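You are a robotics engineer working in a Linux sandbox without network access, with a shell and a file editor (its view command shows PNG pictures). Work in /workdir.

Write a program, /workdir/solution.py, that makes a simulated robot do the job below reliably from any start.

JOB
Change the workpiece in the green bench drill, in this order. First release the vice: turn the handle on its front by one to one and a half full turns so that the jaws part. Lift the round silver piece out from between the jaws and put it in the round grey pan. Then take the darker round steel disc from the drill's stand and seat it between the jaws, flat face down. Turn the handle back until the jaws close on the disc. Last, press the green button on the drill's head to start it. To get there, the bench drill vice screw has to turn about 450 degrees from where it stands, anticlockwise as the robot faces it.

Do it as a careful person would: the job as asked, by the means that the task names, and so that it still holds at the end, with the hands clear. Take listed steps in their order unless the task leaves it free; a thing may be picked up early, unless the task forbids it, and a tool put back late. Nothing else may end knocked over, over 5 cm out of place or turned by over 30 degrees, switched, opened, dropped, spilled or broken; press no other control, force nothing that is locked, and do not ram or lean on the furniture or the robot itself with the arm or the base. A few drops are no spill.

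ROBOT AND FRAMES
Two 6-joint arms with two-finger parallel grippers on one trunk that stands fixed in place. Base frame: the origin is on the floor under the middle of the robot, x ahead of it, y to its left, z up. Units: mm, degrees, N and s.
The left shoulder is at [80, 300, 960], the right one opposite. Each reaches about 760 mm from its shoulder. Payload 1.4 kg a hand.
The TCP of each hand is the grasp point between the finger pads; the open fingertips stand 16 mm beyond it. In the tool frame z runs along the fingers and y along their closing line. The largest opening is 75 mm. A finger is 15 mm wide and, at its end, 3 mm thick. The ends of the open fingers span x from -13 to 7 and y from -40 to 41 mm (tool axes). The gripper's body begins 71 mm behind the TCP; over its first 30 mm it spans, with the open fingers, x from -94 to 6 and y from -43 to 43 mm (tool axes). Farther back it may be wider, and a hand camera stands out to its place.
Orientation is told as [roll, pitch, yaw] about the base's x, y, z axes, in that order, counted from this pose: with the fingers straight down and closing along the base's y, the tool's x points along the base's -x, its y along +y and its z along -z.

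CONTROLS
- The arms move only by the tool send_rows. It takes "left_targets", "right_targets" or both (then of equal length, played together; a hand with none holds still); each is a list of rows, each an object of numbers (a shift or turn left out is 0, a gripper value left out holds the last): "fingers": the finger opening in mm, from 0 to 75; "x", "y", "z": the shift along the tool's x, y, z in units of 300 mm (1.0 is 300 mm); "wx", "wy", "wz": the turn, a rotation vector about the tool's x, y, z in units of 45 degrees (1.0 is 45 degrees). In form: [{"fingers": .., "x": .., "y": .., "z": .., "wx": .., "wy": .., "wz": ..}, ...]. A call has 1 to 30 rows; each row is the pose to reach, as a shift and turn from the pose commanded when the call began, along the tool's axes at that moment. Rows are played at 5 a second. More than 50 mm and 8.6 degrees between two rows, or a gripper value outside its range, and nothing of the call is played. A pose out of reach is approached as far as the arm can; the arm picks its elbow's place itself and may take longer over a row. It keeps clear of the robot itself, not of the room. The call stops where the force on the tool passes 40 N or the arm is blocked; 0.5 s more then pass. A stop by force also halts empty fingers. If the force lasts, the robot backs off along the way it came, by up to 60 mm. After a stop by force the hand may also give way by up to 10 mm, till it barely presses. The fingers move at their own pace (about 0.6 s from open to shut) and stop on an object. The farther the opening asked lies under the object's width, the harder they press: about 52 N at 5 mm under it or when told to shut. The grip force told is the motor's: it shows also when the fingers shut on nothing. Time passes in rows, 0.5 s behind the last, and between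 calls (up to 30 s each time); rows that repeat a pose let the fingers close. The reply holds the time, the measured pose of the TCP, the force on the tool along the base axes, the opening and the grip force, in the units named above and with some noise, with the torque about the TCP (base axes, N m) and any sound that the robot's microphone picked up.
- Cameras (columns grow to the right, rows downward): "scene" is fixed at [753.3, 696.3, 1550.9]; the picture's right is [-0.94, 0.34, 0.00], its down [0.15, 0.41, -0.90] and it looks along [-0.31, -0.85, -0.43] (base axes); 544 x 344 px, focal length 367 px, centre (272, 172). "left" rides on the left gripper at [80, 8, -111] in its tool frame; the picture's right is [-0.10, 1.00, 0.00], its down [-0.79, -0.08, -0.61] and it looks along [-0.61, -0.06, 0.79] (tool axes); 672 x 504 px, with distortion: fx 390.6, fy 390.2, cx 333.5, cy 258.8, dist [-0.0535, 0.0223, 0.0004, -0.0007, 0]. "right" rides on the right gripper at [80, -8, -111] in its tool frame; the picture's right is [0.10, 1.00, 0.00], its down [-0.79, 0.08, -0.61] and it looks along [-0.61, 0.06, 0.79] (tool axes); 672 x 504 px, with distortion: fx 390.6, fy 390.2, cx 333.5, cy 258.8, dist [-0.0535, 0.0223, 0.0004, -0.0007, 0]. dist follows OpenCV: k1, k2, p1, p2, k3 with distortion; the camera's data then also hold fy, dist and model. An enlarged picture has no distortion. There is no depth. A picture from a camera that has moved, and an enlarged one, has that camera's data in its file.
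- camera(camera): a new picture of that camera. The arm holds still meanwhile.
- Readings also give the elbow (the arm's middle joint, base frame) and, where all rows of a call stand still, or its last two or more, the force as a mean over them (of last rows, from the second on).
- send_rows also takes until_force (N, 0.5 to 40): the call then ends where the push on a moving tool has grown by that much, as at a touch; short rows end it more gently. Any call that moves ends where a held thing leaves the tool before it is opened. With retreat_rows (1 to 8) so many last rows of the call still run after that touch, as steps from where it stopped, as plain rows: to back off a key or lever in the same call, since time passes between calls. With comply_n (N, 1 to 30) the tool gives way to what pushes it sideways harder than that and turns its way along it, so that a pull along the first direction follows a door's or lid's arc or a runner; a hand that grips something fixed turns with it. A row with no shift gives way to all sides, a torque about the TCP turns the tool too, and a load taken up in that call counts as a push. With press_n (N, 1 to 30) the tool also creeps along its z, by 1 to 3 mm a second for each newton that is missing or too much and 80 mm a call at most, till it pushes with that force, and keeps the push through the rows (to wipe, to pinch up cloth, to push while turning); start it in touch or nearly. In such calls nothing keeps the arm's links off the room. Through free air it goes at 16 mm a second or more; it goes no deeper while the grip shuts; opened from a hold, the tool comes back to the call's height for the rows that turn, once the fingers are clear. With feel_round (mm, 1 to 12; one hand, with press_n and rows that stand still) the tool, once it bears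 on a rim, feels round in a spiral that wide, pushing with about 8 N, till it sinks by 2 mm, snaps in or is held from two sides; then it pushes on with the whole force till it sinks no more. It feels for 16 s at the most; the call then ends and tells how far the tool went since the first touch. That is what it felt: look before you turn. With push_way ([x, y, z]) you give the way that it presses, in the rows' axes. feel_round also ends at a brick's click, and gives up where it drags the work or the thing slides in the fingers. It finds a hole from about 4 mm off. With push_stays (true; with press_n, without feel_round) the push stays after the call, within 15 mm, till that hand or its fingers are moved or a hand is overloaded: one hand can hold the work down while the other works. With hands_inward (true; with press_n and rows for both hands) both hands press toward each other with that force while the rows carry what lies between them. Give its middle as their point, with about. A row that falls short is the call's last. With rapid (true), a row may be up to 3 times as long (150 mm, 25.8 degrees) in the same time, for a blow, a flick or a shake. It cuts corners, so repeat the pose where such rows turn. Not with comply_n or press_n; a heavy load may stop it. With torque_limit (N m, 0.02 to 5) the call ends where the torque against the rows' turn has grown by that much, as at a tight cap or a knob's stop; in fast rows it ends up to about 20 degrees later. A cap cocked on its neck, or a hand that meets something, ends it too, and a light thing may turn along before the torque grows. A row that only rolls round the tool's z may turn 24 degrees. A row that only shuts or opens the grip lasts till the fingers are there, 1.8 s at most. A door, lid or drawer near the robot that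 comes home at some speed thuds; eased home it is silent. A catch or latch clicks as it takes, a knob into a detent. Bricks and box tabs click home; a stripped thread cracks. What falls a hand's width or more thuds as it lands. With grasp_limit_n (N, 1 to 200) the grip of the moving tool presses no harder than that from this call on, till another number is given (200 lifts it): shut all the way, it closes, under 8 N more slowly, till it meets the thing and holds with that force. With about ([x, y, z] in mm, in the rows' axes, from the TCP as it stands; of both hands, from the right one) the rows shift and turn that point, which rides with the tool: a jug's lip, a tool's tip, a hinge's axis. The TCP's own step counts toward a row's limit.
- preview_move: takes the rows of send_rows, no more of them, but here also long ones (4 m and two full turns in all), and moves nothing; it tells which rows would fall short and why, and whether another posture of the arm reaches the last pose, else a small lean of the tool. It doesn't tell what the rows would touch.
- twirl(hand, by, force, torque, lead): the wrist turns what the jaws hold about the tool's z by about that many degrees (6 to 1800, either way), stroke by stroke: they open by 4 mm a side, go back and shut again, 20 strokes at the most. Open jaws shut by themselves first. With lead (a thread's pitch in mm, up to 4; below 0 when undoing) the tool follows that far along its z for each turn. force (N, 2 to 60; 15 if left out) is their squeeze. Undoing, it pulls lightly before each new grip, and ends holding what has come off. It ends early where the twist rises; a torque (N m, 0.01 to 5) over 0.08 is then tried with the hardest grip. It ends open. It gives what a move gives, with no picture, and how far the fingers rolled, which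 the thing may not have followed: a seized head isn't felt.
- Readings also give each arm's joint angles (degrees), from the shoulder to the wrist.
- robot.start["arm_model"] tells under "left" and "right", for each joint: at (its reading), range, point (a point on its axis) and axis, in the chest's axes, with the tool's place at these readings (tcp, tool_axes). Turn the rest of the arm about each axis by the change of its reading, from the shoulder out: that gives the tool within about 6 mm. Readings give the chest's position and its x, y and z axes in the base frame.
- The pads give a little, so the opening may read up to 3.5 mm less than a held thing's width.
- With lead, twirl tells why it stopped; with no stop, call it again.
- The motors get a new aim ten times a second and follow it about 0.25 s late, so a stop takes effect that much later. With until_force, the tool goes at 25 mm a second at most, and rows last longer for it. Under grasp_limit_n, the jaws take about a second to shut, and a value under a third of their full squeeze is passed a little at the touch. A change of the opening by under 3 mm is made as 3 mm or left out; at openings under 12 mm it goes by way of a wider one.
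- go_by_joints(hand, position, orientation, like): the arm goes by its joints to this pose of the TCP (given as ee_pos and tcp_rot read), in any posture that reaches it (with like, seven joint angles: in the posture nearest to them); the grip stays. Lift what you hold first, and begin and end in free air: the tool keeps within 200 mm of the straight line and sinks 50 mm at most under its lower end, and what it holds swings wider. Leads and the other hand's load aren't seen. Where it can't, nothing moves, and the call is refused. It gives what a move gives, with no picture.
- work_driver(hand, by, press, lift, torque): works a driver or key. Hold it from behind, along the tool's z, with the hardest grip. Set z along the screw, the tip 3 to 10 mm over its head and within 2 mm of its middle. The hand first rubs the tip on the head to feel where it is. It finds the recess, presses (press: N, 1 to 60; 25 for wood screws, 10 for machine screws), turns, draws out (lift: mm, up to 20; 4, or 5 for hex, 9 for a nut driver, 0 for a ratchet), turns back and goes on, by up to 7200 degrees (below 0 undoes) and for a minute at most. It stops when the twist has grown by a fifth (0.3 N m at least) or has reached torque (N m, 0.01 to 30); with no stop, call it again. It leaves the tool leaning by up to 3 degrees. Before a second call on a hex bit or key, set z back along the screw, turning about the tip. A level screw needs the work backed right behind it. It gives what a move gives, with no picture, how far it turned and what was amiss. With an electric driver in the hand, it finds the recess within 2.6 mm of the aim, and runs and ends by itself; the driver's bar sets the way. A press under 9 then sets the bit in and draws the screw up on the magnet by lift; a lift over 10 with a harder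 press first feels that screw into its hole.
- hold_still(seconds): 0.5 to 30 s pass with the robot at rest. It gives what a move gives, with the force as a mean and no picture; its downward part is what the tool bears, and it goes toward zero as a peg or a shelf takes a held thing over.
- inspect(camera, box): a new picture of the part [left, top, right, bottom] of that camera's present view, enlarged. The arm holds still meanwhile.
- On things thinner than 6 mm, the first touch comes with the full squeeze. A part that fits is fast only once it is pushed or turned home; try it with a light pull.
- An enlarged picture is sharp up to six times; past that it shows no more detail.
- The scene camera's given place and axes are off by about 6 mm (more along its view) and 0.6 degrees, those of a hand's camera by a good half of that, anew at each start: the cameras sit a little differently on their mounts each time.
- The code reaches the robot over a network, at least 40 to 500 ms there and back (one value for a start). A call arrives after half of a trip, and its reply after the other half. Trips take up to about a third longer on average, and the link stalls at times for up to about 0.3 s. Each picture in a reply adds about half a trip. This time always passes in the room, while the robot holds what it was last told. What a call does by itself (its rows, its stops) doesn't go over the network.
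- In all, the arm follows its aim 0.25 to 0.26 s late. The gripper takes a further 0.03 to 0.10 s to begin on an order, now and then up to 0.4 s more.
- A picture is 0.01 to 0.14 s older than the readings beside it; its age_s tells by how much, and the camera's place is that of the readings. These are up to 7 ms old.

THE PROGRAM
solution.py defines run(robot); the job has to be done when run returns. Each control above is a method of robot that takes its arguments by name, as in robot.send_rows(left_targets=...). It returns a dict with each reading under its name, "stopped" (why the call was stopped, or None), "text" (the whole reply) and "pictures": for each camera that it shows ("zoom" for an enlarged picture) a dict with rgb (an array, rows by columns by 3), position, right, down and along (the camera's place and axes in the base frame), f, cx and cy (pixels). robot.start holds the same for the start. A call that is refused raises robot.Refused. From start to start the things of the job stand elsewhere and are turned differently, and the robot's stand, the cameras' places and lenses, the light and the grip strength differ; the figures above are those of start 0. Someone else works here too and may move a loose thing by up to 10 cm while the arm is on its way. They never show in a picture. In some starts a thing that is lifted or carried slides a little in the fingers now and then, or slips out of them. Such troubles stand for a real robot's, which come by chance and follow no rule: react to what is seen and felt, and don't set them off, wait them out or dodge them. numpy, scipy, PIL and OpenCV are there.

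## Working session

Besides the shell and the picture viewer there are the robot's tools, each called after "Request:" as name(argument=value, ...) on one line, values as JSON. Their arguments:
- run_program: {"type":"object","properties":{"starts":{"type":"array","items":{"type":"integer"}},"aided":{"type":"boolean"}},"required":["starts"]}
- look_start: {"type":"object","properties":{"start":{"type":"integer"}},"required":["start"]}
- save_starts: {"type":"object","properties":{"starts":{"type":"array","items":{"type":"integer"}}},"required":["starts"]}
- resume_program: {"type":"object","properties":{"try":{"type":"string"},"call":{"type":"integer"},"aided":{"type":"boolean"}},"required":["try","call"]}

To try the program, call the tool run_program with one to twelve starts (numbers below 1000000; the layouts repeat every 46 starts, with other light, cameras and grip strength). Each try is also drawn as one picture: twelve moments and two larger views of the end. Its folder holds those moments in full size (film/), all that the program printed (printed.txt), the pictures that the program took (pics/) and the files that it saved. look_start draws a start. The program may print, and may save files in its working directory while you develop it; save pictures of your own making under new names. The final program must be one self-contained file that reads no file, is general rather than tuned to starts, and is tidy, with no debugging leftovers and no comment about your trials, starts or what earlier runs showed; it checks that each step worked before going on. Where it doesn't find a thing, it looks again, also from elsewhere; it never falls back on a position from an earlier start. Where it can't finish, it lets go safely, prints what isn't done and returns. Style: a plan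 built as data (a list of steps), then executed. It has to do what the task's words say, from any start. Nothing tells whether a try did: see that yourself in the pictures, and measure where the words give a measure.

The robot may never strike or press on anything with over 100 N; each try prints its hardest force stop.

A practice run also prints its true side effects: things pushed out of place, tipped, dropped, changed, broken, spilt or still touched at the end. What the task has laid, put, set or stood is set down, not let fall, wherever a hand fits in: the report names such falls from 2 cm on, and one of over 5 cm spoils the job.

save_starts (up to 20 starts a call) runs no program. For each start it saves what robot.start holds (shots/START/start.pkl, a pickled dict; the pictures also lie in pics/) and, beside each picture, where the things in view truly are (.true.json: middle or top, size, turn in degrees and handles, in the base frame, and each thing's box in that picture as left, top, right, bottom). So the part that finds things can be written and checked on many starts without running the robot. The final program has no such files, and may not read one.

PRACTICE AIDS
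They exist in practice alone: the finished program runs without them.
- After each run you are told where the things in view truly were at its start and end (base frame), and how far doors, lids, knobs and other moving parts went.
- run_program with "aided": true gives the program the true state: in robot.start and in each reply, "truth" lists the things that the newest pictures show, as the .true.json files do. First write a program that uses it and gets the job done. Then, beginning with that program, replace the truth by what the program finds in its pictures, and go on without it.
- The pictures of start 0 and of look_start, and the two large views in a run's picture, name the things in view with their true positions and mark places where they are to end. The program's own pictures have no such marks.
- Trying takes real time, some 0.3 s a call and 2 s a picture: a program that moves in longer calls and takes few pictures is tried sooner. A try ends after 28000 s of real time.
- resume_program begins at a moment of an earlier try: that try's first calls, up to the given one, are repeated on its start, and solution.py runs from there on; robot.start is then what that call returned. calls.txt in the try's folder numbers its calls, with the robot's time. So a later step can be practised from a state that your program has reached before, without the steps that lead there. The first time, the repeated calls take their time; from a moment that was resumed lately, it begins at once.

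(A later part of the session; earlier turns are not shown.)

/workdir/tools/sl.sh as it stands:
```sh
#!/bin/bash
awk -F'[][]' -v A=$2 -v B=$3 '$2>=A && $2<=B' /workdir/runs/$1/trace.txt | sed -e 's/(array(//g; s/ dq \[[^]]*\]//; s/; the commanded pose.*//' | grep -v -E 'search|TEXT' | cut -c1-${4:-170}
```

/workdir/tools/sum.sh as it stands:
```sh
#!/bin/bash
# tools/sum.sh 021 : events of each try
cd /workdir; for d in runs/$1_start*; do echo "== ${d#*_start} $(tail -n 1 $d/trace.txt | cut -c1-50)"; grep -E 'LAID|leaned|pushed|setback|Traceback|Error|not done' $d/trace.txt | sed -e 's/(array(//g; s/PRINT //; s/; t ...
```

Request:
run_program(starts=[103,107,110,112,115,116,117,118,121,124,127,128], aided=true)

```text
start 103: the program ran to its end; ended at 543 s after 265 calls; force stops 0; side effects: none; picture: runs/022_start103/film.png
truly, at the start (base frame, mm): bench drill vice screw middle [513.0, -57.0, 908.0], turned to 450.0 degrees (shut -2700.0, open 4095.0); aluminium billet middle [711.0, 35.0, 924.0], turned -135.0 degrees; drip pan top [563.0, -182.0, 774.0], turned 160.0 degrees; steel billet middle [505.0, -30.0, 780.0], turned 48.0 degrees; bench drill vice top [709.0, 34.0, 910.0], turned -65.0 degrees; bench drill start button middle [651.0, 32.0, 1240.0], slid to -0.0 (shut 0.0, open 4.0); drip pan middle [563.0, -182.0, 790.0], turned 160.0 degrees; bench drill vice jaw middle [623.0, -6.0, 908.0], slid to 5.0 (shut -30.0, open 46.0)
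truly, at the end (base frame, mm): bench drill vice screw middle [512.0, -56.0, 905.0], turned to 712.9 degrees (shut -2700.0, open 4095.0); aluminium billet middle [569.0, -182.0, 788.0], turned -135.0 degrees; drip pan top [563.0, -182.0, 774.0], turned 160.0 degrees; steel billet middle [714.0, 34.0, 920.0], turned 60.0 degrees; bench drill vice top [709.0, 34.0, 910.0], turned -65.0 degrees; bench drill start button middle [651.0, 32.0, 1240.0], slid to -0.0 (shut 0.0, open 4.0); drip pan middle [563.0, -182.0, 790.0], turned 160.0 degrees; bench drill vice jaw middle [625.0, -5.0, 908.0], slid to 7.9 (shut -30.0, open 46.0)
truly, parts that move: bench drill vice screw turns from -2700 (shut) to 4095 (open) degrees: 450 at the start, -0.2 to 712.9 on the way, 712.9 at the end; bench drill start button slides from 0 (shut) to 4 (open) mm: -0 at the start, -0 to 2.8 on the way, -0 at the end; bench drill vice jaw slides from -30 (shut) to 46 (open) mm: 5 at the start, 0 to 7.9 on the way, 7.9 at the end; bench drill spindle turns from 0 (shut) to 360 (open) degrees: 0 at the start, 0 to 32074 on the way, 32074 at the end; bench drill quill slides from 0 (shut) to 85 (open) mm: -0 at the start, -0 to -0 on the way, 0 at the end; bench drill stop button slides from 0 (shut) to 4 (open) mm: -0 at the start, -0 to -0 on the way, -0 at the end; bench drill feed lever turns from 0 (shut) to 140 (open) degrees: -0 at the start, -0 to -0 on the way, -0 at the end

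start 107: the program ran to its end; ended at 539 s after 271 calls; force stops 0; side effects: none; picture: runs/022_start107/film.png
truly, at the start (base frame, mm): bench drill vice screw middle [522.0, 47.0, 908.0], turned to 450.0 degrees (shut -2700.0, open 4095.0); aluminium billet middle [727.0, -28.0, 924.0], turned -180.0 degrees; drip pan top [453.0, -68.0, 774.0], turned 7.0 degrees; steel billet middle [492.0, 156.0, 780.0], turned 171.0 degrees; bench drill vice top [726.0, -27.0, 910.0], turned -110.0 degrees; bench drill start button middle [683.0, 12.0, 1240.0], slid to -0.0 (shut 0.0, open 4.0); drip pan middle [453.0, -68.0, 790.0], turned 7.0 degrees; bench drill vice jaw middle [636.0, 5.0, 908.0], slid to 5.0 (shut -30.0, open 46.0)
truly, at the end (base frame, mm): bench drill vice screw middle [523.0, 48.0, 905.0], turned to 713.1 degrees (shut -2700.0, open 4095.0); aluminium billet middle [464.0, -64.0, 788.0], turned -179.0 degrees; drip pan top [453.0, -68.0, 774.0], turned 7.0 degrees; steel billet middle [730.0, -28.0, 920.0], turned -161.0 degrees; bench drill vice top [726.0, -27.0, 910.0], turned -110.0 degrees; bench drill start button middle [683.0, 12.0, 1240.0], slid to -0.0 (shut 0.0, open 4.0); drip pan middle [453.0, -68.0, 790.0], turned 7.0 degrees; bench drill vice jaw middle [638.0, 4.0, 908.0], slid to 7.9 (shut -30.0, open 46.0)
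truly, parts that move: bench drill vice screw turns from -2700 (shut) to 4095 (open) degrees: 450 at the start, 7 to 713.1 on the way, 713.1 at the end; bench drill start button slides from 0 (shut) to 4 (open) mm: -0 at the start, -0 to 2.8 on the way, -0 at the end; bench drill vice jaw slides from -30 (shut) to 46 (open) mm: 5 at the start, 0.1 to 7.9 on the way, 7.9 at the end; bench drill spindle turns from 0 (shut) to 360 (open) degrees: 0 at the start, 0 to 39113.2 on the way, 39113.2 at the end; bench drill stop button slides from 0 (shut) to 4 (open) mm: -0 at the start, -0 to -0 on the way, -0 at the end; bench drill quill slides from 0 (shut) to 85 (open) mm: -0 at the start, -0 to -0 on the way, 0 at the end; bench drill feed lever turns from 0 (shut) to 140 (open) degrees: -0 at the start, -0 to -0 on the way, -0 at the end

start 110: the program ran to its end; ended at 506 s after 270 calls; force stops 0; side effects: none; picture: runs/022_start110/film.png
truly, at the start (base frame, mm): bench drill vice screw middle [472.0, -3.0, 908.0], turned to 450.0 degrees (shut -2700.0, open 4095.0); aluminium billet middle [677.0, -78.0, 924.0], turned -180.0 degrees; drip pan top [427.0, -76.0, 774.0], turned 87.0 degrees; steel billet middle [384.0, 75.0, 780.0], turned 142.0 degrees; bench drill vice top [676.0, -77.0, 910.0], turned -110.0 degrees; bench drill start button middle [633.0, -38.0, 1240.0], slid to -0.0 (shut 0.0, open 4.0); drip pan middle [427.0, -76.0, 790.0], turned 87.0 degrees; bench drill vice jaw middle [586.0, -45.0, 908.0], slid to 5.0 (shut -30.0, open 46.0); bench drill spindle middle [679.0, -79.0, 1093.0], turned to 0.0 degrees (shut 0.0, open 360.0)
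truly, at the end (base frame, mm): bench drill vice screw middle [473.0, -2.0, 905.0], turned to 714.2 degrees (shut -2700.0, open 4095.0); aluminium billet middle [433.0, -72.0, 788.0], turned -119.0 degrees; drip pan top [427.0, -76.0, 774.0], turned 87.0 degrees; steel billet middle [680.0, -78.0, 920.0], turned 142.0 degrees; bench drill vice top [676.0, -77.0, 910.0], turned -110.0 degrees; bench drill start button middle [633.0, -38.0, 1240.0], slid to -0.0 (shut 0.0, open 4.0); drip pan middle [427.0, -76.0, 790.0], turned 87.0 degrees; bench drill vice jaw middle [588.0, -46.0, 908.0], slid to 7.9 (shut -30.0, open 46.0); bench drill spindle middle [679.0, -79.0, 1093.0], turned to 74191.7 degrees (shut 0.0, open 360.0)
truly, parts that move: bench drill vice screw turns from -2700 (shut) to 4095 (open) degrees: 450 at the start, -0.9 to 714.2 on the way, 714.2 at the end; bench drill start button slides from 0 (shut) to 4 (open) mm: -0 at the start, -0 to 2.8 on the way, -0 at the end; bench drill vice jaw slides from -30 (shut) to 46 (open) mm: 5 at the start, -0 to 7.9 on the way, 7.9 at the end; bench drill spindle turns from 0 (shut) to 360 (open) degrees: 0 at the start, 0 to 74191.7 on the way, 74191.7 at the end; bench drill quill slides from 0 (shut) to 85 (open) mm: -0 at the start, -0 to -0 on the way, 0 at the end; bench drill feed lever turns from 0 (shut) to 140 (open) degrees: -0 at the start, -0 to -0 on the way, -0 at the end; bench drill stop button slides from 0 (shut) to 4 (open) mm: -0 at the start, -0 to -0 on the way, -0 at the end

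start 112: the program ran to its end; ended at 449 s after 255 calls; force stops 0; side effects: none; picture: runs/022_start112/film.png
truly, at the start (base frame, mm): bench drill vice screw middle [513.0, -57.0, 908.0], turned to 450.0 degrees (shut -2700.0, open 4095.0); aluminium billet middle [711.0, 35.0, 924.0], turned -135.0 degrees; drip pan top [523.0, -166.0, 774.0], turned -69.0 degrees; steel billet middle [530.0, 38.0, 780.0], turned 59.0 degrees; bench drill vice top [709.0, 34.0, 910.0], turned -65.0 degrees; bench drill start button middle [651.0, 32.0, 1240.0], slid to -0.0 (shut 0.0, open 4.0); drip pan middle [523.0, -166.0, 790.0], turned -69.0 degrees; bench drill vice jaw middle [623.0, -6.0, 908.0], slid to 5.0 (shut -30.0, open 46.0)
truly, at the end (base frame, mm): bench drill vice screw middle [512.0, -56.0, 905.0], turned to 713.6 degrees (shut -2700.0, open 4095.0); aluminium billet middle [530.0, -164.0, 788.0], turned -148.0 degrees; drip pan top [522.0, -166.0, 774.0], turned -69.0 degrees; steel billet middle [712.0, 38.0, 920.0], turned 90.0 degrees; bench drill vice top [709.0, 34.0, 910.0], turned -65.0 degrees; bench drill start button middle [651.0, 32.0, 1240.0], slid to -0.0 (shut 0.0, open 4.0); drip pan middle [522.0, -166.0, 790.0], turned -69.0 degrees; bench drill vice jaw middle [625.0, -5.0, 908.0], slid to 7.9 (shut -30.0, open 46.0)
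truly, parts that move: bench drill vice screw turns from -2700 (shut) to 4095 (open) degrees: 450 at the start, 14.5 to 713.6 on the way, 713.6 at the end; bench drill start button slides from 0 (shut) to 4 (open) mm: -0 at the start, -0 to 2.6 on the way, -0 at the end; bench drill vice jaw slides from -30 (shut) to 46 (open) mm: 5 at the start, 0.2 to 7.9 on the way, 7.9 at the end; bench drill spindle turns from 0 (shut) to 360 (open) degrees: 0 at the start, 0 to 28428.4 on the way, 28428.4 at the end; bench drill quill slides from 0 (shut) to 85 (open) mm: -0 at the start, -0 to -0 on the way, 0 at the end; bench drill stop button slides from 0 (shut) to 4 (open) mm: -0 at the start, -0 to -0 on the way, -0 at the end; bench drill feed lever turns from 0 (shut) to 140 (open) degrees: -0 at the start, -0 to -0 on the way, -0 at the end

start 115: the program ran to its end; ended at 525 s after 258 calls; force stops 0; side effects: none; picture: runs/022_start115/film.png
truly, at the start (base frame, mm): bench drill vice screw middle [513.0, -57.0, 908.0], turned to 450.0 degrees (shut -2700.0, open 4095.0); aluminium billet middle [711.0, 35.0, 924.0], turned -135.0 degrees; drip pan top [559.0, -161.0, 774.0], turned 165.0 degrees; steel billet middle [464.0, -18.0, 780.0], turned 136.0 degrees; bench drill vice top [709.0, 34.0, 910.0], turned -65.0 degrees; bench drill start button middle [651.0, 32.0, 1240.0], slid to -0.0 (shut 0.0, open 4.0); drip pan middle [559.0, -161.0, 790.0], turned 165.0 degrees; bench drill vice jaw middle [623.0, -6.0, 908.0], slid to 5.0 (shut -30.0, open 46.0)
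truly, at the end (base frame, mm): bench drill vice screw middle [512.0, -56.0, 905.0], turned to 714.7 degrees (shut -2700.0, open 4095.0); aluminium billet middle [565.0, -158.0, 788.0], turned -120.0 degrees; drip pan top [559.0, -161.0, 774.0], turned 165.0 degrees; steel billet middle [713.0, 36.0, 920.0], turned 170.0 degrees; bench drill vice top [709.0, 34.0, 910.0], turned -65.0 degrees; bench drill start button middle [651.0, 32.0, 1240.0], slid to -0.0 (shut 0.0, open 4.0); drip pan middle [559.0, -161.0, 790.0], turned 165.0 degrees; bench drill vice jaw middle [625.0, -5.0, 908.0], slid to 7.9 (shut -30.0, open 46.0)
truly, parts that move: bench drill vice screw turns from -2700 (shut) to 4095 (open) degrees: 450 at the start, -0.5 to 714.7 on the way, 714.7 at the end; bench drill start button slides from 0 (shut) to 4 (open) mm: -0 at the start, -0 to 2.5 on the way, -0 at the end; bench drill vice jaw slides from -30 (shut) to 46 (open) mm: 5 at the start, -0 to 7.9 on the way, 7.9 at the end; bench drill spindle turns from 0 (shut) to 360 (open) degrees: 0 at the start, 0 to 40356.4 on the way, 40356.4 at the end; bench drill quill slides from 0 (shut) to 85 (open) mm: -0 at the start, -0 to -0 on the way, 0 at the end; bench drill stop button slides from 0 (shut) to 4 (open) mm: -0 at the start, -0 to -0 on the way, -0 at the end; bench drill feed lever turns from 0 (shut) to 140 (open) degrees: -0 at the start, -0 to -0 on the way, -0 at the end

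start 116: the program ran to its end; ended at 490 s after 267 calls; force stops 0; side effects: none; picture: runs/022_start116/film.png
truly, at the start (base frame, mm): bench drill vice screw middle [472.0, -3.0, 908.0], turned to 450.0 degrees (shut -2700.0, open 4095.0); aluminium billet middle [677.0, -78.0, 924.0], turned -180.0 degrees; drip pan top [389.0, -85.0, 774.0], turned 64.0 degrees; steel billet middle [501.0, 120.0, 780.0], turned -160.0 degrees; bench drill vice top [676.0, -77.0, 910.0], turned -110.0 degrees; bench drill start button middle [633.0, -38.0, 1240.0], slid to -0.0 (shut 0.0, open 4.0); drip pan middle [389.0, -85.0, 790.0], turned 64.0 degrees; bench drill vice jaw middle [586.0, -45.0, 908.0], slid to 5.0 (shut -30.0, open 46.0); bench drill spindle middle [679.0, -79.0, 1093.0], turned to 0.0 degrees (shut 0.0, open 360.0)
truly, at the end (base frame, mm): bench drill vice screw middle [473.0, -2.0, 905.0], turned to 713.4 degrees (shut -2700.0, open 4095.0); aluminium billet middle [396.0, -84.0, 788.0], turned 179.0 degrees; drip pan top [389.0, -85.0, 774.0], turned 64.0 degrees; steel billet middle [680.0, -78.0, 920.0], turned -130.0 degrees; bench drill vice top [676.0, -77.0, 910.0], turned -110.0 degrees; bench drill start button middle [633.0, -38.0, 1240.0], slid to -0.0 (shut 0.0, open 4.0); drip pan middle [389.0, -85.0, 790.0], turned 64.0 degrees; bench drill vice jaw middle [588.0, -46.0, 908.0], slid to 7.9 (shut -30.0, open 46.0); bench drill spindle middle [679.0, -79.0, 1093.0], turned to 73687.7 degrees (shut 0.0, open 360.0)
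truly, parts that move: bench drill vice screw turns from -2700 (shut) to 4095 (open) degrees: 450 at the start, 4.2 to 713.4 on the way, 713.4 at the end; bench drill start button slides from 0 (shut) to 4 (open) mm: -0 at the start, -0 to 2.8 on the way, -0 at the end; bench drill vice jaw slides from -30 (shut) to 46 (open) mm: 5 at the start, 0 to 7.9 on the way, 7.9 at the end; bench drill spindle turns from 0 (shut) to 360 (open) degrees: 0 at the start, 0 to 73687.7 on the way, 73687.7 at the end; bench drill quill slides from 0 (shut) to 85 (open) mm: -0 at the start, -0 to -0 on the way, 0 at the end; bench drill feed lever turns from 0 (shut) to 140 (open) degrees: -0 at the start, -0 to -0 on the way, -0 at the end; bench drill stop button slides from 0 (shut) to 4 (open) mm: -0 at the start, -0 to -0 on the way, -0 at the end

start 117: the program ran to its end; ended at 423 s after 252 calls; force stops 0; side effects: none; picture: runs/022_start117/film.png
truly, at the start (base frame, mm): bench drill vice screw middle [572.0, -3.0, 908.0], turned to 450.0 degrees (shut -2700.0, open 4095.0); aluminium billet middle [777.0, -78.0, 924.0], turned -180.0 degrees; drip pan top [506.0, -107.0, 774.0], turned 36.0 degrees; steel billet middle [486.0, 83.0, 780.0], turned 2.0 degrees; bench drill vice top [776.0, -77.0, 910.0], turned -110.0 degrees; bench drill start button middle [733.0, -38.0, 1240.0], slid to -0.0 (shut 0.0, open 4.0); drip pan middle [506.0, -107.0, 790.0], turned 36.0 degrees; bench drill vice jaw middle [686.0, -45.0, 908.0], slid to 5.0 (shut -30.0, open 46.0)
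truly, at the end (base frame, mm): bench drill vice screw middle [573.0, -2.0, 905.0], turned to 712.1 degrees (shut -2700.0, open 4095.0); aluminium billet middle [517.0, -106.0, 788.0], turned 180.0 degrees; drip pan top [506.0, -107.0, 774.0], turned 36.0 degrees; steel billet middle [780.0, -78.0, 920.0], turned 17.0 degrees; bench drill vice top [776.0, -77.0, 910.0], turned -110.0 degrees; bench drill start button middle [733.0, -38.0, 1240.0], slid to -0.0 (shut 0.0, open 4.0); drip pan middle [506.0, -107.0, 790.0], turned 36.0 degrees; bench drill vice jaw middle [688.0, -46.0, 908.0], slid to 7.9 (shut -30.0, open 46.0)
truly, parts that move: bench drill vice screw turns from -2700 (shut) to 4095 (open) degrees: 450 at the start, -3.5 to 712.2 on the way, 712.1 at the end; bench drill start button slides from 0 (shut) to 4 (open) mm: -0 at the start, -0 to 2.9 on the way, -0 at the end; bench drill vice jaw slides from -30 (shut) to 46 (open) mm: 5 at the start, -0 to 7.9 on the way, 7.9 at the end; bench drill spindle turns from 0 (shut) to 360 (open) degrees: 0 at the start, 0 to 32880.4 on the way, 32880.4 at the end; bench drill quill slides from 0 (shut) to 85 (open) mm: -0 at the start, -0 to -0 on the way, 0 at the end; bench drill feed lever turns from 0 (shut) to 140 (open) degrees: -0 at the start, -0 to -0 on the way, -0 at the end; bench drill stop button slides from 0 (shut) to 4 (open) mm: -0 at the start, -0 to -0 on the way, -0 at the end

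start 118: the program ran to its end; ended at 436 s after 248 calls; force stops 0; side effects: none; picture: runs/022_start118/film.png
truly, at the start (base frame, mm): bench drill vice screw middle [572.0, -3.0, 908.0], turned to 450.0 degrees (shut -2700.0, open 4095.0); aluminium billet middle [777.0, -78.0, 924.0], turned -180.0 degrees; drip pan top [514.0, -129.0, 774.0], turned 48.0 degrees; steel billet middle [471.0, 112.0, 780.0], turned -161.0 degrees; bench drill vice top [776.0, -77.0, 910.0], turned -110.0 degrees; bench drill start button middle [733.0, -38.0, 1240.0], slid to -0.0 (shut 0.0, open 4.0); drip pan middle [514.0, -129.0, 790.0], turned 48.0 degrees; bench drill vice jaw middle [686.0, -45.0, 908.0], slid to 5.0 (shut -30.0, open 46.0)
truly, at the end (base frame, mm): bench drill vice screw middle [573.0, -2.0, 905.0], turned to 712.5 degrees (shut -2700.0, open 4095.0); aluminium billet middle [525.0, -123.0, 788.0], turned -179.0 degrees; drip pan top [514.0, -129.0, 774.0], turned 48.0 degrees; steel billet middle [779.0, -79.0, 920.0], turned -144.0 degrees; bench drill vice top [776.0, -77.0, 910.0], turned -110.0 degrees; bench drill start button middle [733.0, -38.0, 1240.0], slid to -0.0 (shut 0.0, open 4.0); drip pan middle [514.0, -129.0, 790.0], turned 48.0 degrees; bench drill vice jaw middle [688.0, -46.0, 908.0], slid to 7.9 (shut -30.0, open 46.0)
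truly, parts that move: bench drill vice screw turns from -2700 (shut) to 4095 (open) degrees: 450 at the start, -1 to 712.5 on the way, 712.5 at the end; bench drill start button slides from 0 (shut) to 4 (open) mm: -0 at the start, -0 to 2.6 on the way, -0 at the end; bench drill vice jaw slides from -30 (shut) to 46 (open) mm: 5 at the start, -0 to 7.9 on the way, 7.9 at the end; bench drill spindle turns from 0 (shut) to 360 (open) degrees: 0 at the start, 0 to 30394 on the way, 30394 at the end; bench drill stop button slides from 0 (shut) to 4 (open) mm: -0 at the start, -0 to -0 on the way, -0 at the end; bench drill quill slides from 0 (shut) to 85 (open) mm: -0 at the start, -0 to -0 on the way, 0 at the end; bench drill feed lever turns from 0 (shut) to 140 (open) degrees: -0 at the start, -0 to -0 on the way, -0 at the end

start 121: the program ran to its end; ended at 487 s after 287 calls; force stops 0; side effects: none; picture: runs/022_start121/film.png
truly, at the start (base frame, mm): bench drill vice screw middle [513.0, -57.0, 908.0], turned to 450.0 degrees (shut -2700.0, open 4095.0); aluminium billet middle [711.0, 35.0, 924.0], turned -135.0 degrees; drip pan top [582.0, -159.0, 774.0], turned 31.0 degrees; steel billet middle [445.0, -112.0, 780.0], turned 164.0 degrees; bench drill vice top [709.0, 34.0, 910.0], turned -65.0 degrees; bench drill start button middle [651.0, 32.0, 1240.0], slid to -0.0 (shut 0.0, open 4.0); drip pan middle [582.0, -159.0, 790.0], turned 31.0 degrees; bench drill vice jaw middle [623.0, -6.0, 908.0], slid to 5.0 (shut -30.0, open 46.0)
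truly, at the end (base frame, mm): bench drill vice screw middle [512.0, -56.0, 905.0], turned to 712.9 degrees (shut -2700.0, open 4095.0); aluminium billet middle [584.0, -157.0, 788.0], turned -105.0 degrees; drip pan top [582.0, -159.0, 774.0], turned 31.0 degrees; steel billet middle [712.0, 37.0, 920.0], turned 158.0 degrees; bench drill vice top [709.0, 34.0, 910.0], turned -65.0 degrees; bench drill start button middle [651.0, 32.0, 1240.0], slid to -0.0 (shut 0.0, open 4.0); drip pan middle [582.0, -159.0, 790.0], turned 31.0 degrees; bench drill vice jaw middle [625.0, -5.0, 908.0], slid to 7.9 (shut -30.0, open 46.0)
truly, parts that move: bench drill vice screw turns from -2700 (shut) to 4095 (open) degrees: 450 at the start, -4.3 to 713 on the way, 712.9 at the end; bench drill start button slides from 0 (shut) to 4 (open) mm: -0 at the start, -0 to 2.9 on the way, -0 at the end; bench drill vice jaw slides from -30 (shut) to 46 (open) mm: 5 at the start, -0 to 7.9 on the way, 7.9 at the end; bench drill spindle turns from 0 (shut) to 360 (open) degrees: 0 at the start, 0 to 33132.4 on the way, 33132.4 at the end; bench drill quill slides from 0 (shut) to 85 (open) mm: -0 at the start, -0 to -0 on the way, 0 at the end; bench drill feed lever turns from 0 (shut) to 140 (open) degrees: -0 at the start, -0 to -0 on the way, -0 at the end; bench drill stop button slides from 0 (shut) to 4 (open) mm: -0 at the start, -0 to -0 on the way, -0 at the end

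start 124: the program ran to its end; ended at 565 s after 287 calls; force stops 0; side effects: none; picture: runs/022_start124/film.png
truly, at the start (base frame, mm): bench drill vice screw middle [522.0, -53.0, 908.0], turned to 450.0 degrees (shut -2700.0, open 4095.0); aluminium billet middle [727.0, -128.0, 924.0], turned -180.0 degrees; drip pan top [448.0, -136.0, 774.0], turned 71.0 degrees; steel billet middle [410.0, 55.0, 780.0], turned -10.0 degrees; bench drill vice top [726.0, -127.0, 910.0], turned -110.0 degrees; bench drill start button middle [683.0, -88.0, 1240.0], slid to -0.0 (shut 0.0, open 4.0); drip pan middle [448.0, -136.0, 790.0], turned 71.0 degrees; bench drill vice jaw middle [636.0, -95.0, 908.0], slid to 5.0 (shut -30.0, open 46.0); bench drill spindle middle [729.0, -129.0, 1093.0], turned to 0.0 degrees (shut 0.0, open 360.0)
truly, at the end (base frame, mm): bench drill vice screw middle [523.0, -52.0, 905.0], turned to 712.2 degrees (shut -2700.0, open 4095.0); aluminium billet middle [454.0, -135.0, 788.0], turned 179.0 degrees; drip pan top [448.0, -136.0, 774.0], turned 71.0 degrees; steel billet middle [729.0, -129.0, 920.0], turned -9.0 degrees; bench drill vice top [726.0, -127.0, 910.0], turned -110.0 degrees; bench drill start button middle [683.0, -88.0, 1240.0], slid to -0.0 (shut 0.0, open 4.0); drip pan middle [448.0, -136.0, 790.0], turned 71.0 degrees; bench drill vice jaw middle [638.0, -96.0, 908.0], slid to 7.9 (shut -30.0, open 46.0); bench drill spindle middle [729.0, -129.0, 1093.0], turned to 75518.9 degrees (shut 0.0, open 360.0)
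truly, parts that move: bench drill vice screw turns from -2700 (shut) to 4095 (open) degrees: 450 at the start, -3.4 to 712.2 on the way, 712.2 at the end; bench drill start button slides from 0 (shut) to 4 (open) mm: -0 at the start, -0 to 3.4 on the way, -0 at the end; bench drill vice jaw slides from -30 (shut) to 46 (open) mm: 5 at the start, -0 to 7.9 on the way, 7.9 at the end; bench drill spindle turns from 0 (shut) to 360 (open) degrees: 0 at the start, 0 to 75518.9 on the way, 75518.9 at the end; bench drill quill slides from 0 (shut) to 85 (open) mm: -0 at the start, -0 to -0 on the way, 0 at the end; bench drill stop button slides from 0 (shut) to 4 (open) mm: -0 at the start, -0 to -0 on the way, -0 at the end; bench drill feed lever turns from 0 (shut) to 140 (open) degrees: -0 at the start, -0 to -0 on the way, -0 at the end

start 127: the program ran to its end; ended at 447 s after 257 calls; force stops 0; side effects: none; picture: runs/022_start127/film.png
truly, at the start (base frame, mm): bench drill vice screw middle [522.0, 47.0, 908.0], turned to 450.0 degrees (shut -2700.0, open 4095.0); aluminium billet middle [727.0, -28.0, 924.0], turned -180.0 degrees; steel billet middle [472.0, 148.0, 780.0], turned 64.0 degrees; bench drill vice top [726.0, -27.0, 910.0], turned -110.0 degrees; bench drill start button middle [683.0, 12.0, 1240.0], slid to -0.0 (shut 0.0, open 4.0); drip pan middle [465.0, -18.0, 790.0], turned 88.0 degrees; bench drill vice jaw middle [636.0, 5.0, 908.0], slid to 5.0 (shut -30.0, open 46.0)
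truly, at the end (base frame, mm): bench drill vice screw middle [523.0, 48.0, 905.0], turned to 713.2 degrees (shut -2700.0, open 4095.0); aluminium billet middle [472.0, -15.0, 788.0], turned -180.0 degrees; steel billet middle [729.0, -29.0, 920.0], turned 92.0 degrees; bench drill vice top [726.0, -27.0, 910.0], turned -110.0 degrees; bench drill start button middle [683.0, 12.0, 1240.0], slid to -0.0 (shut 0.0, open 4.0); drip pan middle [465.0, -18.0, 790.0], turned 88.0 degrees; bench drill vice jaw middle [638.0, 4.0, 908.0], slid to 7.9 (shut -30.0, open 46.0)
truly, parts that move: bench drill vice screw turns from -2700 (shut) to 4095 (open) degrees: 450 at the start, -0.9 to 713.3 on the way, 713.2 at the end; bench drill start button slides from 0 (shut) to 4 (open) mm: -0 at the start, -0 to 2.9 on the way, -0 at the end; bench drill vice jaw slides from -30 (shut) to 46 (open) mm: 5 at the start, -0 to 7.9 on the way, 7.9 at the end; bench drill spindle turns from 0 (shut) to 360 (open) degrees: 0 at the start, 0 to 35215.6 on the way, 35215.6 at the end; bench drill quill slides from 0 (shut) to 85 (open) mm: -0 at the start, -0 to -0 on the way, 0 at the end; bench drill stop button slides from 0 (shut) to 4 (open) mm: -0 at the start, -0 to -0 on the way, -0 at the end; bench drill feed lever turns from 0 (shut) to 140 (open) degrees: -0 at the start, -0 to -0 on the way, -0 at the end

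start 128: the program ran to its end; ended at 520 s after 277 calls; force stops 0; side effects: none; picture: runs/022_start128/film.png
truly, at the start (base frame, mm): bench drill vice screw middle [522.0, -3.0, 908.0], turned to 450.0 degrees (shut -2700.0, open 4095.0); aluminium billet middle [727.0, -78.0, 924.0], turned -180.0 degrees; drip pan top [467.0, -96.0, 774.0], turned 109.0 degrees; steel billet middle [464.0, 105.0, 780.0], turned 42.0 degrees; bench drill vice top [726.0, -77.0, 910.0], turned -110.0 degrees; bench drill start button middle [683.0, -38.0, 1240.0], slid to -0.0 (shut 0.0, open 4.0); drip pan middle [467.0, -96.0, 790.0], turned 109.0 degrees; bench drill vice jaw middle [636.0, -45.0, 908.0], slid to 5.0 (shut -30.0, open 46.0); bench drill spindle middle [729.0, -79.0, 1093.0], turned to 0.0 degrees (shut 0.0, open 360.0)
truly, at the end (base frame, mm): bench drill vice screw middle [523.0, -2.0, 905.0], turned to 712.9 degrees (shut -2700.0, open 4095.0); aluminium billet middle [475.0, -94.0, 788.0], turned -180.0 degrees; drip pan top [467.0, -96.0, 774.0], turned 109.0 degrees; steel billet middle [730.0, -78.0, 920.0], turned 68.0 degrees; bench drill vice top [726.0, -77.0, 910.0], turned -110.0 degrees; bench drill start button middle [683.0, -38.0, 1240.0], slid to -0.0 (shut 0.0, open 4.0); drip pan middle [467.0, -96.0, 790.0], turned 109.0 degrees; bench drill vice jaw middle [638.0, -46.0, 908.0], slid to 7.9 (shut -30.0, open 46.0)
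truly, parts that move: bench drill vice screw turns from -2700 (shut) to 4095 (open) degrees: 450 at the start, -3.8 to 712.9 on the way, 712.9 at the end; bench drill start button slides from 0 (shut) to 4 (open) mm: -0 at the start, -0 to 2.9 on the way, -0 at the end; bench drill vice jaw slides from -30 (shut) to 46 (open) mm: 5 at the start, -0 to 7.9 on the way, 7.9 at the end; bench drill spindle turns from 0 (shut) to 360 (open) degrees: 0 at the start, 0 to 30578.8 on the way, 30578.8 at the end; bench drill quill slides from 0 (shut) to 85 (open) mm: -0 at the start, -0 to -0 on the way, 0 at the end; bench drill stop button slides from 0 (shut) to 4 (open) mm: -0 at the start, -0 to -0 on the way, -0 at the end; bench drill feed lever turns from 0 (shut) to 140 (open) degrees: -0 at the start, -0 to -0 on the way, -0 at the end
```

```bash
cd /workdir; tools/sum.sh 022
```

```text
== 103 [265] real time 1079.57 cpu 95.32
[121] pushed steel disc to [-200.3   96.1  770. ] true [-198.6,   92.9,  770. ]), 0)
== 107 [271] real time 1049.75 cpu 69.63
== 110 [270] real time 1044.01 cpu 73.01
== 112 [255] real time 939.18 cpu 69.34
== 115 [258] real time 1058.97 cpu 87.65
[116] pushed steel disc to [-201.6  105.2  770. ] true [-201.1,  101.7,  770. ]), 0)
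== 116 [267] real time 1013.93 cpu 74.52
== 117 [252] real time 875.42 cpu 55.56
== 118 [248] real time 902.85 cpu 56.56
== 121 [287] real time 1024.88 cpu 81.63
[124] setback: the fingers missed the steel disc
== 124 [287] real time 1146.88 cpu 97.96
[71] setback: the right arm was stopped:  the held thing left the tool
[141] setback: the fingers missed the steel disc
== 127 [257] real time 924.88 cpu 64.6
== 128 [277] real time 1050.84 cpu 84.78
[119] setback: the fingers missed the steel disc
```

View /workdir/runs/022_start121/film.png

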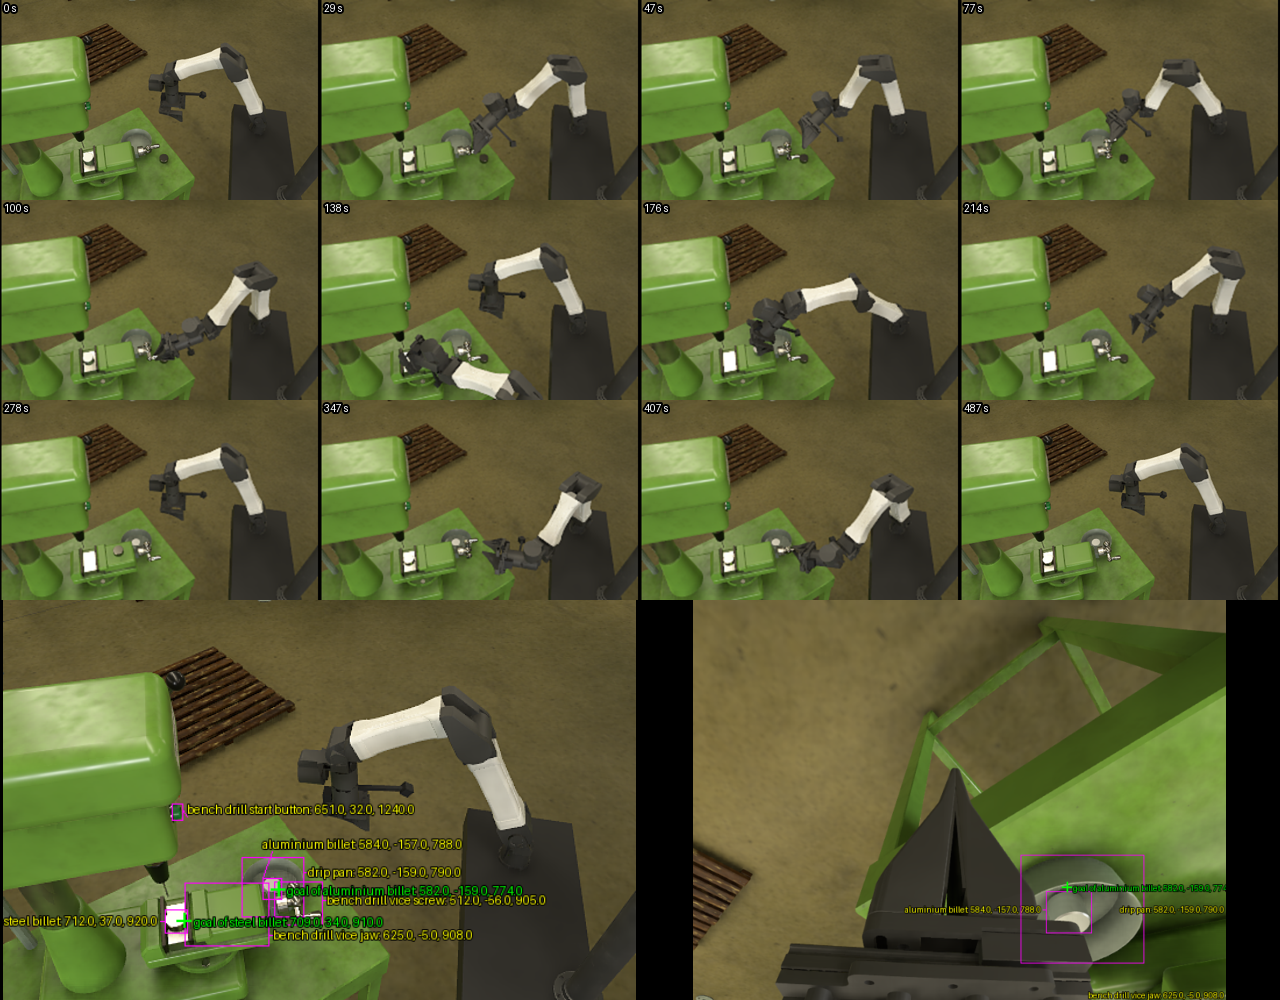

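```bash
cd /workdir && tools/sl.sh 022_start121 112 140 190; echo; tools/sl.sh 022_start124 132 143 190; echo;  tools/sl.sh 022_start128 110 121 190
```

```text
[112]   follow 3 miss [ 0.3 -1.   0.5] F [-0.4  0.  -3. ]
[113] look#21 right sup 0.4 355 nudge [ 0.7 -0.3 -0.2  0.  -0.1  0.4] tool [-296.9 -150.   924.9]
[113] located silver piece [-198.3 -121.1  774. ] None true [-197.7, -120.5,  774. ]), 0)
[113] PRINT done: put the silver piece in the pan
[113] choose right [ 21.4  16.7  94.4  52.9  78.8 -42.1]
[114]   follow 4 miss [-1.2  0.3 -0.5] F [-1.  -0.1 -0.3]
[115] look#22 right sup 0.39 134 nudge [-0.4 -1.1 -0.5  0.  -0.   0.2] tool [-359.5  -55.9  933.1]
[115] located steel disc [-306.4  -22.5  770. ] None true [-304.7,  -21. ,  770. ]), 0)
[115] choose right ndarray tuple
[116]   follow 7 miss [ 1.  -0.7  1.1] F [ 6.4 -1.6 -1.4]
[117] look#23 right sup 0.35 243 nudge [-0.7  0.2 -0.5  0.  -0.1 -0.1] tool [-384.8  -67.   865.6]
[117] settle [-1.7 -0.2  0.6]
[118]   follow 11 miss [ 1.5 -0.7 -1.3] F [-3.8 -1.3  2.4]
[119] look#24 right sup 0.37 131 nudge [-0.2 -1.5  2.3  0.   0.2  0.2] tool [-310.4  -27.   801.8]
[120]   follow 1 miss [0.4 1.2 0.4] F [-3.3  0.1  1.7]
[120] settle [0.3 0.7 0.6]
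[121]   follow 2 miss [-2.1  0.1 -1.3] F [ 0.8 -1.3  3. ]
[122]   follow 1 miss [-1.7 -0.4 -1.4] F [-1.9  0.3  1.7]
[123]   follow 1 miss [ 1.5 -0.9  0.4] F [-2.4  0.6  1.4]
[123] settle [ 0.7 -1.  -0.2]
[124] fingers 0.0 -> 0.0 tool [-308.1  -25.7  791.1] F [-3.6 -0.1  1.1]
[124] PRINT setback: the fingers missed the steel disc
[126] fingers 58.0 -> 58.1 tool [-307.5  -25.6  791.5] F [-1.2  0.3  1.3]
[127]   follow 13 miss [0.2 1.5 2.4] F [ 4.1 -1.7 -1.4]
[127] choose right [ 29.2  -6.  128.1  23.1  91.2   4.5]
[128]   follow 7 miss [0.2 0.9 2.5] F [ 1.8 -0.5 -1.4]
[129] look#25 right sup 0.35 160 nudge [ 0.4 -0.  -0.7 -0.3 -0.2 -0. ] tool [-405.7  -14.2  912.5]
[129] evidence 1 0.32 [-307.9   33.1  770. ] None
[129] evidence 1 0.11 [-222.2 -148.8  774. ] None
[129] evidence 1 0.14 [ -71.9 -274.   770. ] None
[129] evidence 1 0.12 [-174.9 -313.2  770. ] None
[129] choose right [ 44.6  11.  116.6  23.2 107.9  36.5]
[130]   follow 4 miss [-1.8  0.6 -0.6] F [-3.9 -3.6 -0.7]
[131] look#26 right sup 0.33 103 nudge [-0.2  0.4  0.7 -0.1 -0.1 -0.2] tool [-366.5   61.7  878.8]
[131] evidence 2 0.64 [-307.9   33.1  770. ] None
[131] evidence 2 -0.2 [-222.2 -148.8  774. ] None
[131] evidence 2 0.0 [ -71.9 -274.   770. ] None
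[131] evidence 2 -0.03 [-174.9 -313.2  770. ] None
[131] evidence 2 0.64 [-307.9   33.1  770. ] None
[131] evidence 2 0.64 [-307.9   33.1  770. ] None
[131] located steel disc [-307.9   33.1  770. ] None true [-305.7,   33.6,  770. ]), 0)
[131] choose right ndarray tuple
[132]   follow 5 miss [0.5 0.6 1.8] F [ 5.5  3.8 -1.1]
[133] look#27 right sup 0.36 198 nudge [-0.2  1.3 -0.1 -0.  -0.2 -0.2] tool [-397.9   34.6  865.6]
[133] settle [ 1.1 -0.   0.6]
[134]   follow 11 miss [ 1.3  0.7 -1.8] F [-5.1  0.3  1.9]
[135] look#28 right sup 0.42 97 nudge [-1.4 -1.   0.6  0.1 -0.2 -0. ] tool [-314.    37.1  800.6]
[136]   follow 1 miss [ 0.9 -0.7  0.3] F [-0.7  0.2  0.5]
[136] settle [ 1.1 -0.2 -0.3]
[137]   follow 2 miss [-1.9  1.   0.1] F [-0.7 -1.5  3.8]
[138]   follow 1 miss [-2.3 -2.1 -2.8] F [0.9 0.6 0.4]
[139]   follow 1 miss [0.6 0.6 0.1] F [-1.  -1.3  1.1]
[139] settle [-0.4 -0.1 -0.8]
[140] fingers 0.0 -> 39.2 tool [-315.2   34.6  789.4] F [-2.5 -1.3  0.4]

[132] look#24 left sup 0.29 62 nudge [-0.6 -0.6 -0.3  0.3 -0.2  0.1] tool [-423.8   78.3  929.8]
[132] located steel disc [-364.6   61.6  770. ] None true [-362.6,   63.1,  770. ]), 0)
[132] choose right ndarray tuple
[133]   follow 8 miss [-0.5 -0.2  1.7] F [-2.6 -1.9  0.1]
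[134]   follow 14 miss [-4.4  5.1  1.3] F [-0.3 -5.2  1.5]
[135] look#25 right sup 0.27 129 nudge [ 1.  -0.9 -0.7 -0.1  0.2  0.1] tool [-420.3   65.   848.9]
[136]   follow 1 miss [0.1 1.6 0.5] F [-1.5 -6.2  1. ]
[136] settle [-1.8  1.5  1.1]
[137]   follow 7 miss [-0.8 -6.1 -2.3] F [0.6 3.  1.4]
[138] look#26 right sup 0.28 77 nudge [ 0.2  0.2 -0.3 -0.2 -0.   0.1] tool [-366.4   57.5  799.6]
[139]   follow 1 miss [ 0.7  1.5 -0.5] F [ -2. -10.   0.]
[139] settle [ 0.4  0.1 -0.9]
[140]   follow 2 miss [-0.2  0.   1.6] F [-1.4 -6.   2.1]
[140] settle [-0.2 -0.   1.6]
[141] fingers 0.0 -> 0.0 tool [-365.8   64.7  792.5] F [-0.7 -3.6  0.2]
[141] PRINT setback: the fingers missed the steel disc
[143] fingers 58.0 -> 57.9 tool [-366.2   63.4  790.5] F [-1.7 -3.1  1.1]

[110]   follow 16 miss [-0.6  0.1 -1.6] F [ 4.4  1.6 -1.9]
[111] look#21 left sup 0.36 299 nudge [-1.9  1.4  4.4 -0.3 -0.5 -0.1] tool [-359.2  165.   862.4]
[112]   follow 1 miss [-0.8 -1.  -2. ] F [ 0.6  0.2 -1.9]
[112] settle [-1.2  0.2 -2.8]
[113]   follow 11 miss [0.2 0.4 2.9] F [-3.1 -0.   1.1]
[114] look#22 left sup 0.28 117 nudge [-1.8 -3.1 -2.7  0.3  0.2 -0.5] tool [-312.7   85.9  808.8]
[115]   follow 1 miss [ 3.2 -1.   1.4] F [-0.   0.3  2.2]
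[116]   follow 1 miss [-1.6  0.1 -2. ] F [-1.9 -0.3  1. ]
[116] settle [-0.2 -0.3 -0.8]
[117]   follow 2 miss [-2.9  0.1 -2.3] F [-4.2 -0.8  2.9]
[118]   follow 1 miss [-0.5  0.7 -0.8] F [-0.8 -1.3  2.3]
[118] settle [-1.1  0.7 -1.2]
[119] fingers 0.0 -> 0.0 tool [-316.8   87.7  789. ] F [-1.4 -0.3  1.7]
[119] PRINT setback: the fingers missed the steel disc
[121] fingers 58.0 -> 57.9 tool [-316.1   87.8  789.5] F [-1.3 -1.1  0.8]
```

```bash
cd /workdir && for s in 121 124 128; do grep 'located steel\|located pan' runs/022_start$s/trace.txt | sed 's/(array(//' | cut -c1-120; done; grep -l 'fingers missed' runs/0{17,18,19,20,21}_*/trace.txt; cat dev/plan6.py | head -30; cat src/40_arm.py | sed -n 60,179p
```

```text
[89] located pan [-201.3 -122.6  770. ] None true [-200.4, -121.5,  770. ]), 0)
[115] located steel disc [-306.4  -22.5  770. ] None true [-304.7,  -21. ,  770. ]), 0)
[131] located steel disc [-307.9   33.1  770. ] None true [-305.7,   33.6,  770. ]), 0)
[153] located steel disc [-118.7   -0.8  928. ] None true [-116.9,   -1.5,  928. ]), 0)
[177] located steel disc [ -2.7   2.7 910. ] None true [ -2.9,   1.6, 910. ]), 0)
[76] located pan [-261.7 -103.4  770. ] None true [-261.6, -103.4,  770. ]), 0)
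[102] located pan [-261.1 -104.3  770. ] None true [-261.6, -103.4,  770. ]), 0)
[132] located steel disc [-364.6   61.6  770. ] None true [-362.6,   63.1,  770. ]), 0)
[148] located steel disc [-301.6   17.6  770. ] None true [-303.2,   16.6,  770. ]), 0)
[168] located steel disc [-114.1    2.6  928. ] None true [-115.8,    1.8,  928. ]), 0)
[190] located steel disc [ -2.8   0.3 910. ] None true [ -4. ,  -1.2, 910. ]), 0)
[84] located pan [-240.8 -106.8  770. ] None true [-240.3, -106.3,  770. ]), 0)
[107] located steel disc [-314.8   81.   770. ] None true [-311.9,   81.5,  770. ]), 0)
[130] located steel disc [-244.8  112.   770. ] None true [-247.8,  110.2,  770. ]), 0)
[151] located steel disc [-122.5    1.2  928. ] None true [-121.8,    0.7,  928. ]), 0)
[171] located steel disc [ -3.4   2.6 910. ] None true [ -5.7,   0.4, 910. ]), 0)
runs/018_start39/trace.txt
# reach of the disc over its start places and places it may be moved to
exec(open('/workdir/dev/plan1.py').read().split('for n in')[0])
def chain(w,name,spots):
    b=w.bench; out=[]
    for k in range(4):
        m=best(w.transfers(name,b.places[name],spots))
        if not m or m[0]<=FAIR:
            s=best(w.useful_pushes(name,spots))
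            if s: b.places[name]=s[3]; out.append(f'shove {s[1].name[0]}{s[0]:.0f}>{s[3][:2]}'); continue
        out.append(fmt(m)); break
    return out,m
K=int(sys.argv[1])
for n in [int(a) for a in sys.argv[2:]]:
    w=fake(n); b=w.bench; t=time.time(); b.crank+=450; rng=np.random.default_rng(n); name='steel disc'
    b.places['silver piece']=np.r_[b.places['pan'][:2],774]; spots=list(w.stages(name,b.spots('jaws'))); old=b.places[name]
    R=b.resting_places(name); d=np.linalg.norm(R-old,axis=1); R=R[(d>60)&(d<100)&(R[:,2]==770)&(np.linalg.norm(R-b.places['pan'],axis=1)>95)&(abs(carry(inverse(STAND_POSE),R)[:,:2])<STAND_HALF-25).all(1)]
    for k,p in enumerate([old]+list(rng.choice(R,K))):
        b.places[name]=p; out,m=chain(w,name,spots)
        if len(out)>1 or not m or m[0]<25: print(n,'*' if k==0 else ' ',p[:2],' | '.join(out),flush=True)
    print(n,'done',round(time.time()-t),end='; ',flush=True)
        twists[:, :3, 3] = np.cross(self.points, self.axes)
        self.twists, self.squares = twists, twists @ twists
        self.wrist = self.points[5] + self.axes[5] * (self.axes[5] @ (self.points[4] - self.points[5]))
        self.limbs = np.diff(self.points[1:4], axis=0)
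        self.straight = self.home[2] - angle_about(self.axes[2], *self.limbs)
        self.low[2] = max(self.low[2], self.straight)

    def chain(self, joints):
        """The tool's pose, and a point and the direction of each joint's axis."""
        angles = np.radians(joints - self.home)[:, None, None]
        links = np.eye(4) + np.sin(angles) * self.twists + (1 - np.cos(angles)) * self.squares
        for k in range(1, 6):
            links[k] = links[k - 1] @ links[k]
        points = (links[:, :3, :3] @ self.points[..., None])[..., 0] + links[:, :3, 3]
        return links[5] @ self.tool, points, (links[:, :3, :3] @ self.axes[..., None])[..., 0]

    def posture(self, target):
        """The joint angles that put the tool at the target, whatever their ranges; None if it is too far away."""
        motion, (waist, pitch, _, _, side, roll) = target @ inverse(self.tool), self.axes
        first = angle_about(waist, self.wrist - self.points[0], carry(motion, self.wrist) - self.points[0])
        motion = swing(-first * waist, self.points[0]) @ motion
        pointing = motion[:3, :3] @ roll
        total = angle_about(pitch, roll, pointing)
        reach = carry(motion, self.wrist) - turn(total * pitch) @ (self.wrist - self.points[3]) - self.points[1]
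        upper, lower = np.linalg.norm(self.limbs, axis=1)
        bend = (reach @ reach - upper ** 2 - lower ** 2) / (2 * upper * lower)
        if abs(bend) > 1:
            return None
        third = self.straight + np.degrees(np.arccos(bend)) - self.home[2]
        second = angle_about(pitch, self.limbs[0] + turn(third * pitch) @ self.limbs[1], reach)
        fifth = angle_about(side, roll, turn(-total * pitch) @ pointing)
        sixth = angle_about(roll, side, turn(-fifth * side) @ turn(-total * pitch) @ motion[:3, :3] @ side)
        return wrap(self.home + (first, second, third, total - second - third, fifth, sixth))

    def solve(self, target, near, forward=None, spare=3.0, slack=0.5):
        """Joint angles in their ranges, near the given ones, that put the tool within the slack of the target, or None."""
        joints = np.array(near, float)
        for _ in range(40):
            tool, points, axes = (forward or self.chain)(joints)
            miss = np.append(target[:3, 3] - tool[:3, 3], 200 * cv2.Rodrigues(target[:3, :3] @ tool[:3, :3].T)[0])
            if miss @ miss < 0.01:
                return joints
            jacobian = np.hstack([cross(axes, tool[:3, 3] - points), 200 * axes])
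            step = np.degrees(np.linalg.solve(jacobian @ jacobian.T + 60 * np.eye(6), jacobian @ miss))
            step *= min(1, 25 / np.abs(step).max())
            before, joints = joints, np.clip(joints + step, self.low + spare, self.high - spare)
            if np.abs(joints - before).max() < 0.003:
                break
        return joints if miss @ miss < slack ** 2 else None


def hand_spheres(opening, camera):
    """Spheres that cover the gripper, in the tool's frame."""
    finger = np.concatenate([
        beads((4.5, 1.5, 14), (4.5, 2, -58), 2, 13), beads((-4, 1.5, 14), (-45, 3, -31), 2, 11),
        beads((2.5, 3.5, -10), (2.5, 21, -54), 4, 6), beads((-24, 3.5, -10), (-56, 20, -45), 4, 6),
        beads((-56, 6, -45), (-88, 6, -56), 7, 4), beads((-88, 20, -56), (-2, 20, -62), 8, 6)])
    finger[:, 1] += opening / 2
    palm = [beads((x, -36, -71), (x, 36, -71), 12, 5) for x in (-5, -31, -57, -83)]
    return np.concatenate([finger, finger * (1, -1, 1, 1), *palm, beads((-44, 0, -100), (-44, 0, -175), 31, 4),
                           beads((-82, 0, -98), (-82, 0, -98), 20, 1), beads((0, 0, camera[2]), camera, 7, 8),
                           beads(camera, camera, 17, 1)])


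def link_spheres(chain):
    """Spheres that cover the upper arm, the forearm and the wrist, in the frame of the chain."""
    tool, points, _ = chain
    wrist = carry(tool, (-44, 0, -170))
    outward = unit(points[4] - carry(tool, (-44, 0, -167)))
    return np.concatenate([beads((points[1] + 2 * points[2]) / 3, points[2], 42, 3), beads(points[2], points[3], 42, 7)[1:],
                           beads(wrist + 45 * outward, wrist + 66 * outward, 39, 2)])


def arm_solids(chain, opening, camera):
    """The whole arm as solids, in the frame of the chain."""
    tool, points, _ = chain
    spheres = link_spheres(chain)
    limbs = [(points[1], points[2], 40), (points[2], points[3], 40), (spheres[-2, :3], spheres[-1, :3], 37),
             (carry(tool, (-20, 0, camera[2])), carry(tool, camera), 12)]
    return moved(hand_solids(opening), tool) + [
        Solid('arm', 'plain', np.r_[ball(start, radius, 8), ball(end, radius, 8)]) for start, end, radius in limbs]


def find_way(start, goal, free, low, high, random):
    """A list of joint postures from start to goal whose straight connections are free, or None."""
    def passable(a, b):
        count = int(np.abs(b - a).max() / 1.5) + 2
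        order = sorted(range(1, count), key=lambda k: -(k & -k))
        return all(free(a + (b - a) * k / count) for k in order)

    def grow(tree, toward, stride):
        nearest = int(np.argmin(np.abs(np.array([node for node, _ in tree]) - toward).sum(1)))
        way = toward - tree[nearest][0]
        node = tree[nearest][0] + way * min(1, stride / max(np.abs(way).max(), 1e-9))
        if free(node) and passable(tree[nearest][0], node):
            tree.append((node, nearest))
            return True
        return False

    def trace(tree):
        nodes, at = [], len(tree) - 1
        while at is not None:
            nodes.append(tree[at][0])
            at = tree[at][1]
        return nodes

    if passable(start, goal):
        return [start, goal]
    trees = [[(start, None)], [(goal, None)]]
    for attempt in range(900):
        this, other = trees[attempt % 2], trees[1 - attempt % 2]
        around = start + (goal - start) * random.random() + random.normal(0, 18 + attempt / 20, 6)
        if grow(this, np.clip(around, low, high), 14) and grow(other, this[-1][0], 360):
            way = trace(trees[0])[::-1] + trace(trees[1])[1:]
            for _ in range(40):
                first, last = sorted(random.integers(0, len(way), 2))
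                if last - first > 1 and passable(way[first], way[last]):
                    way = way[:first + 1] + way[last:]
            return way
    return None
```

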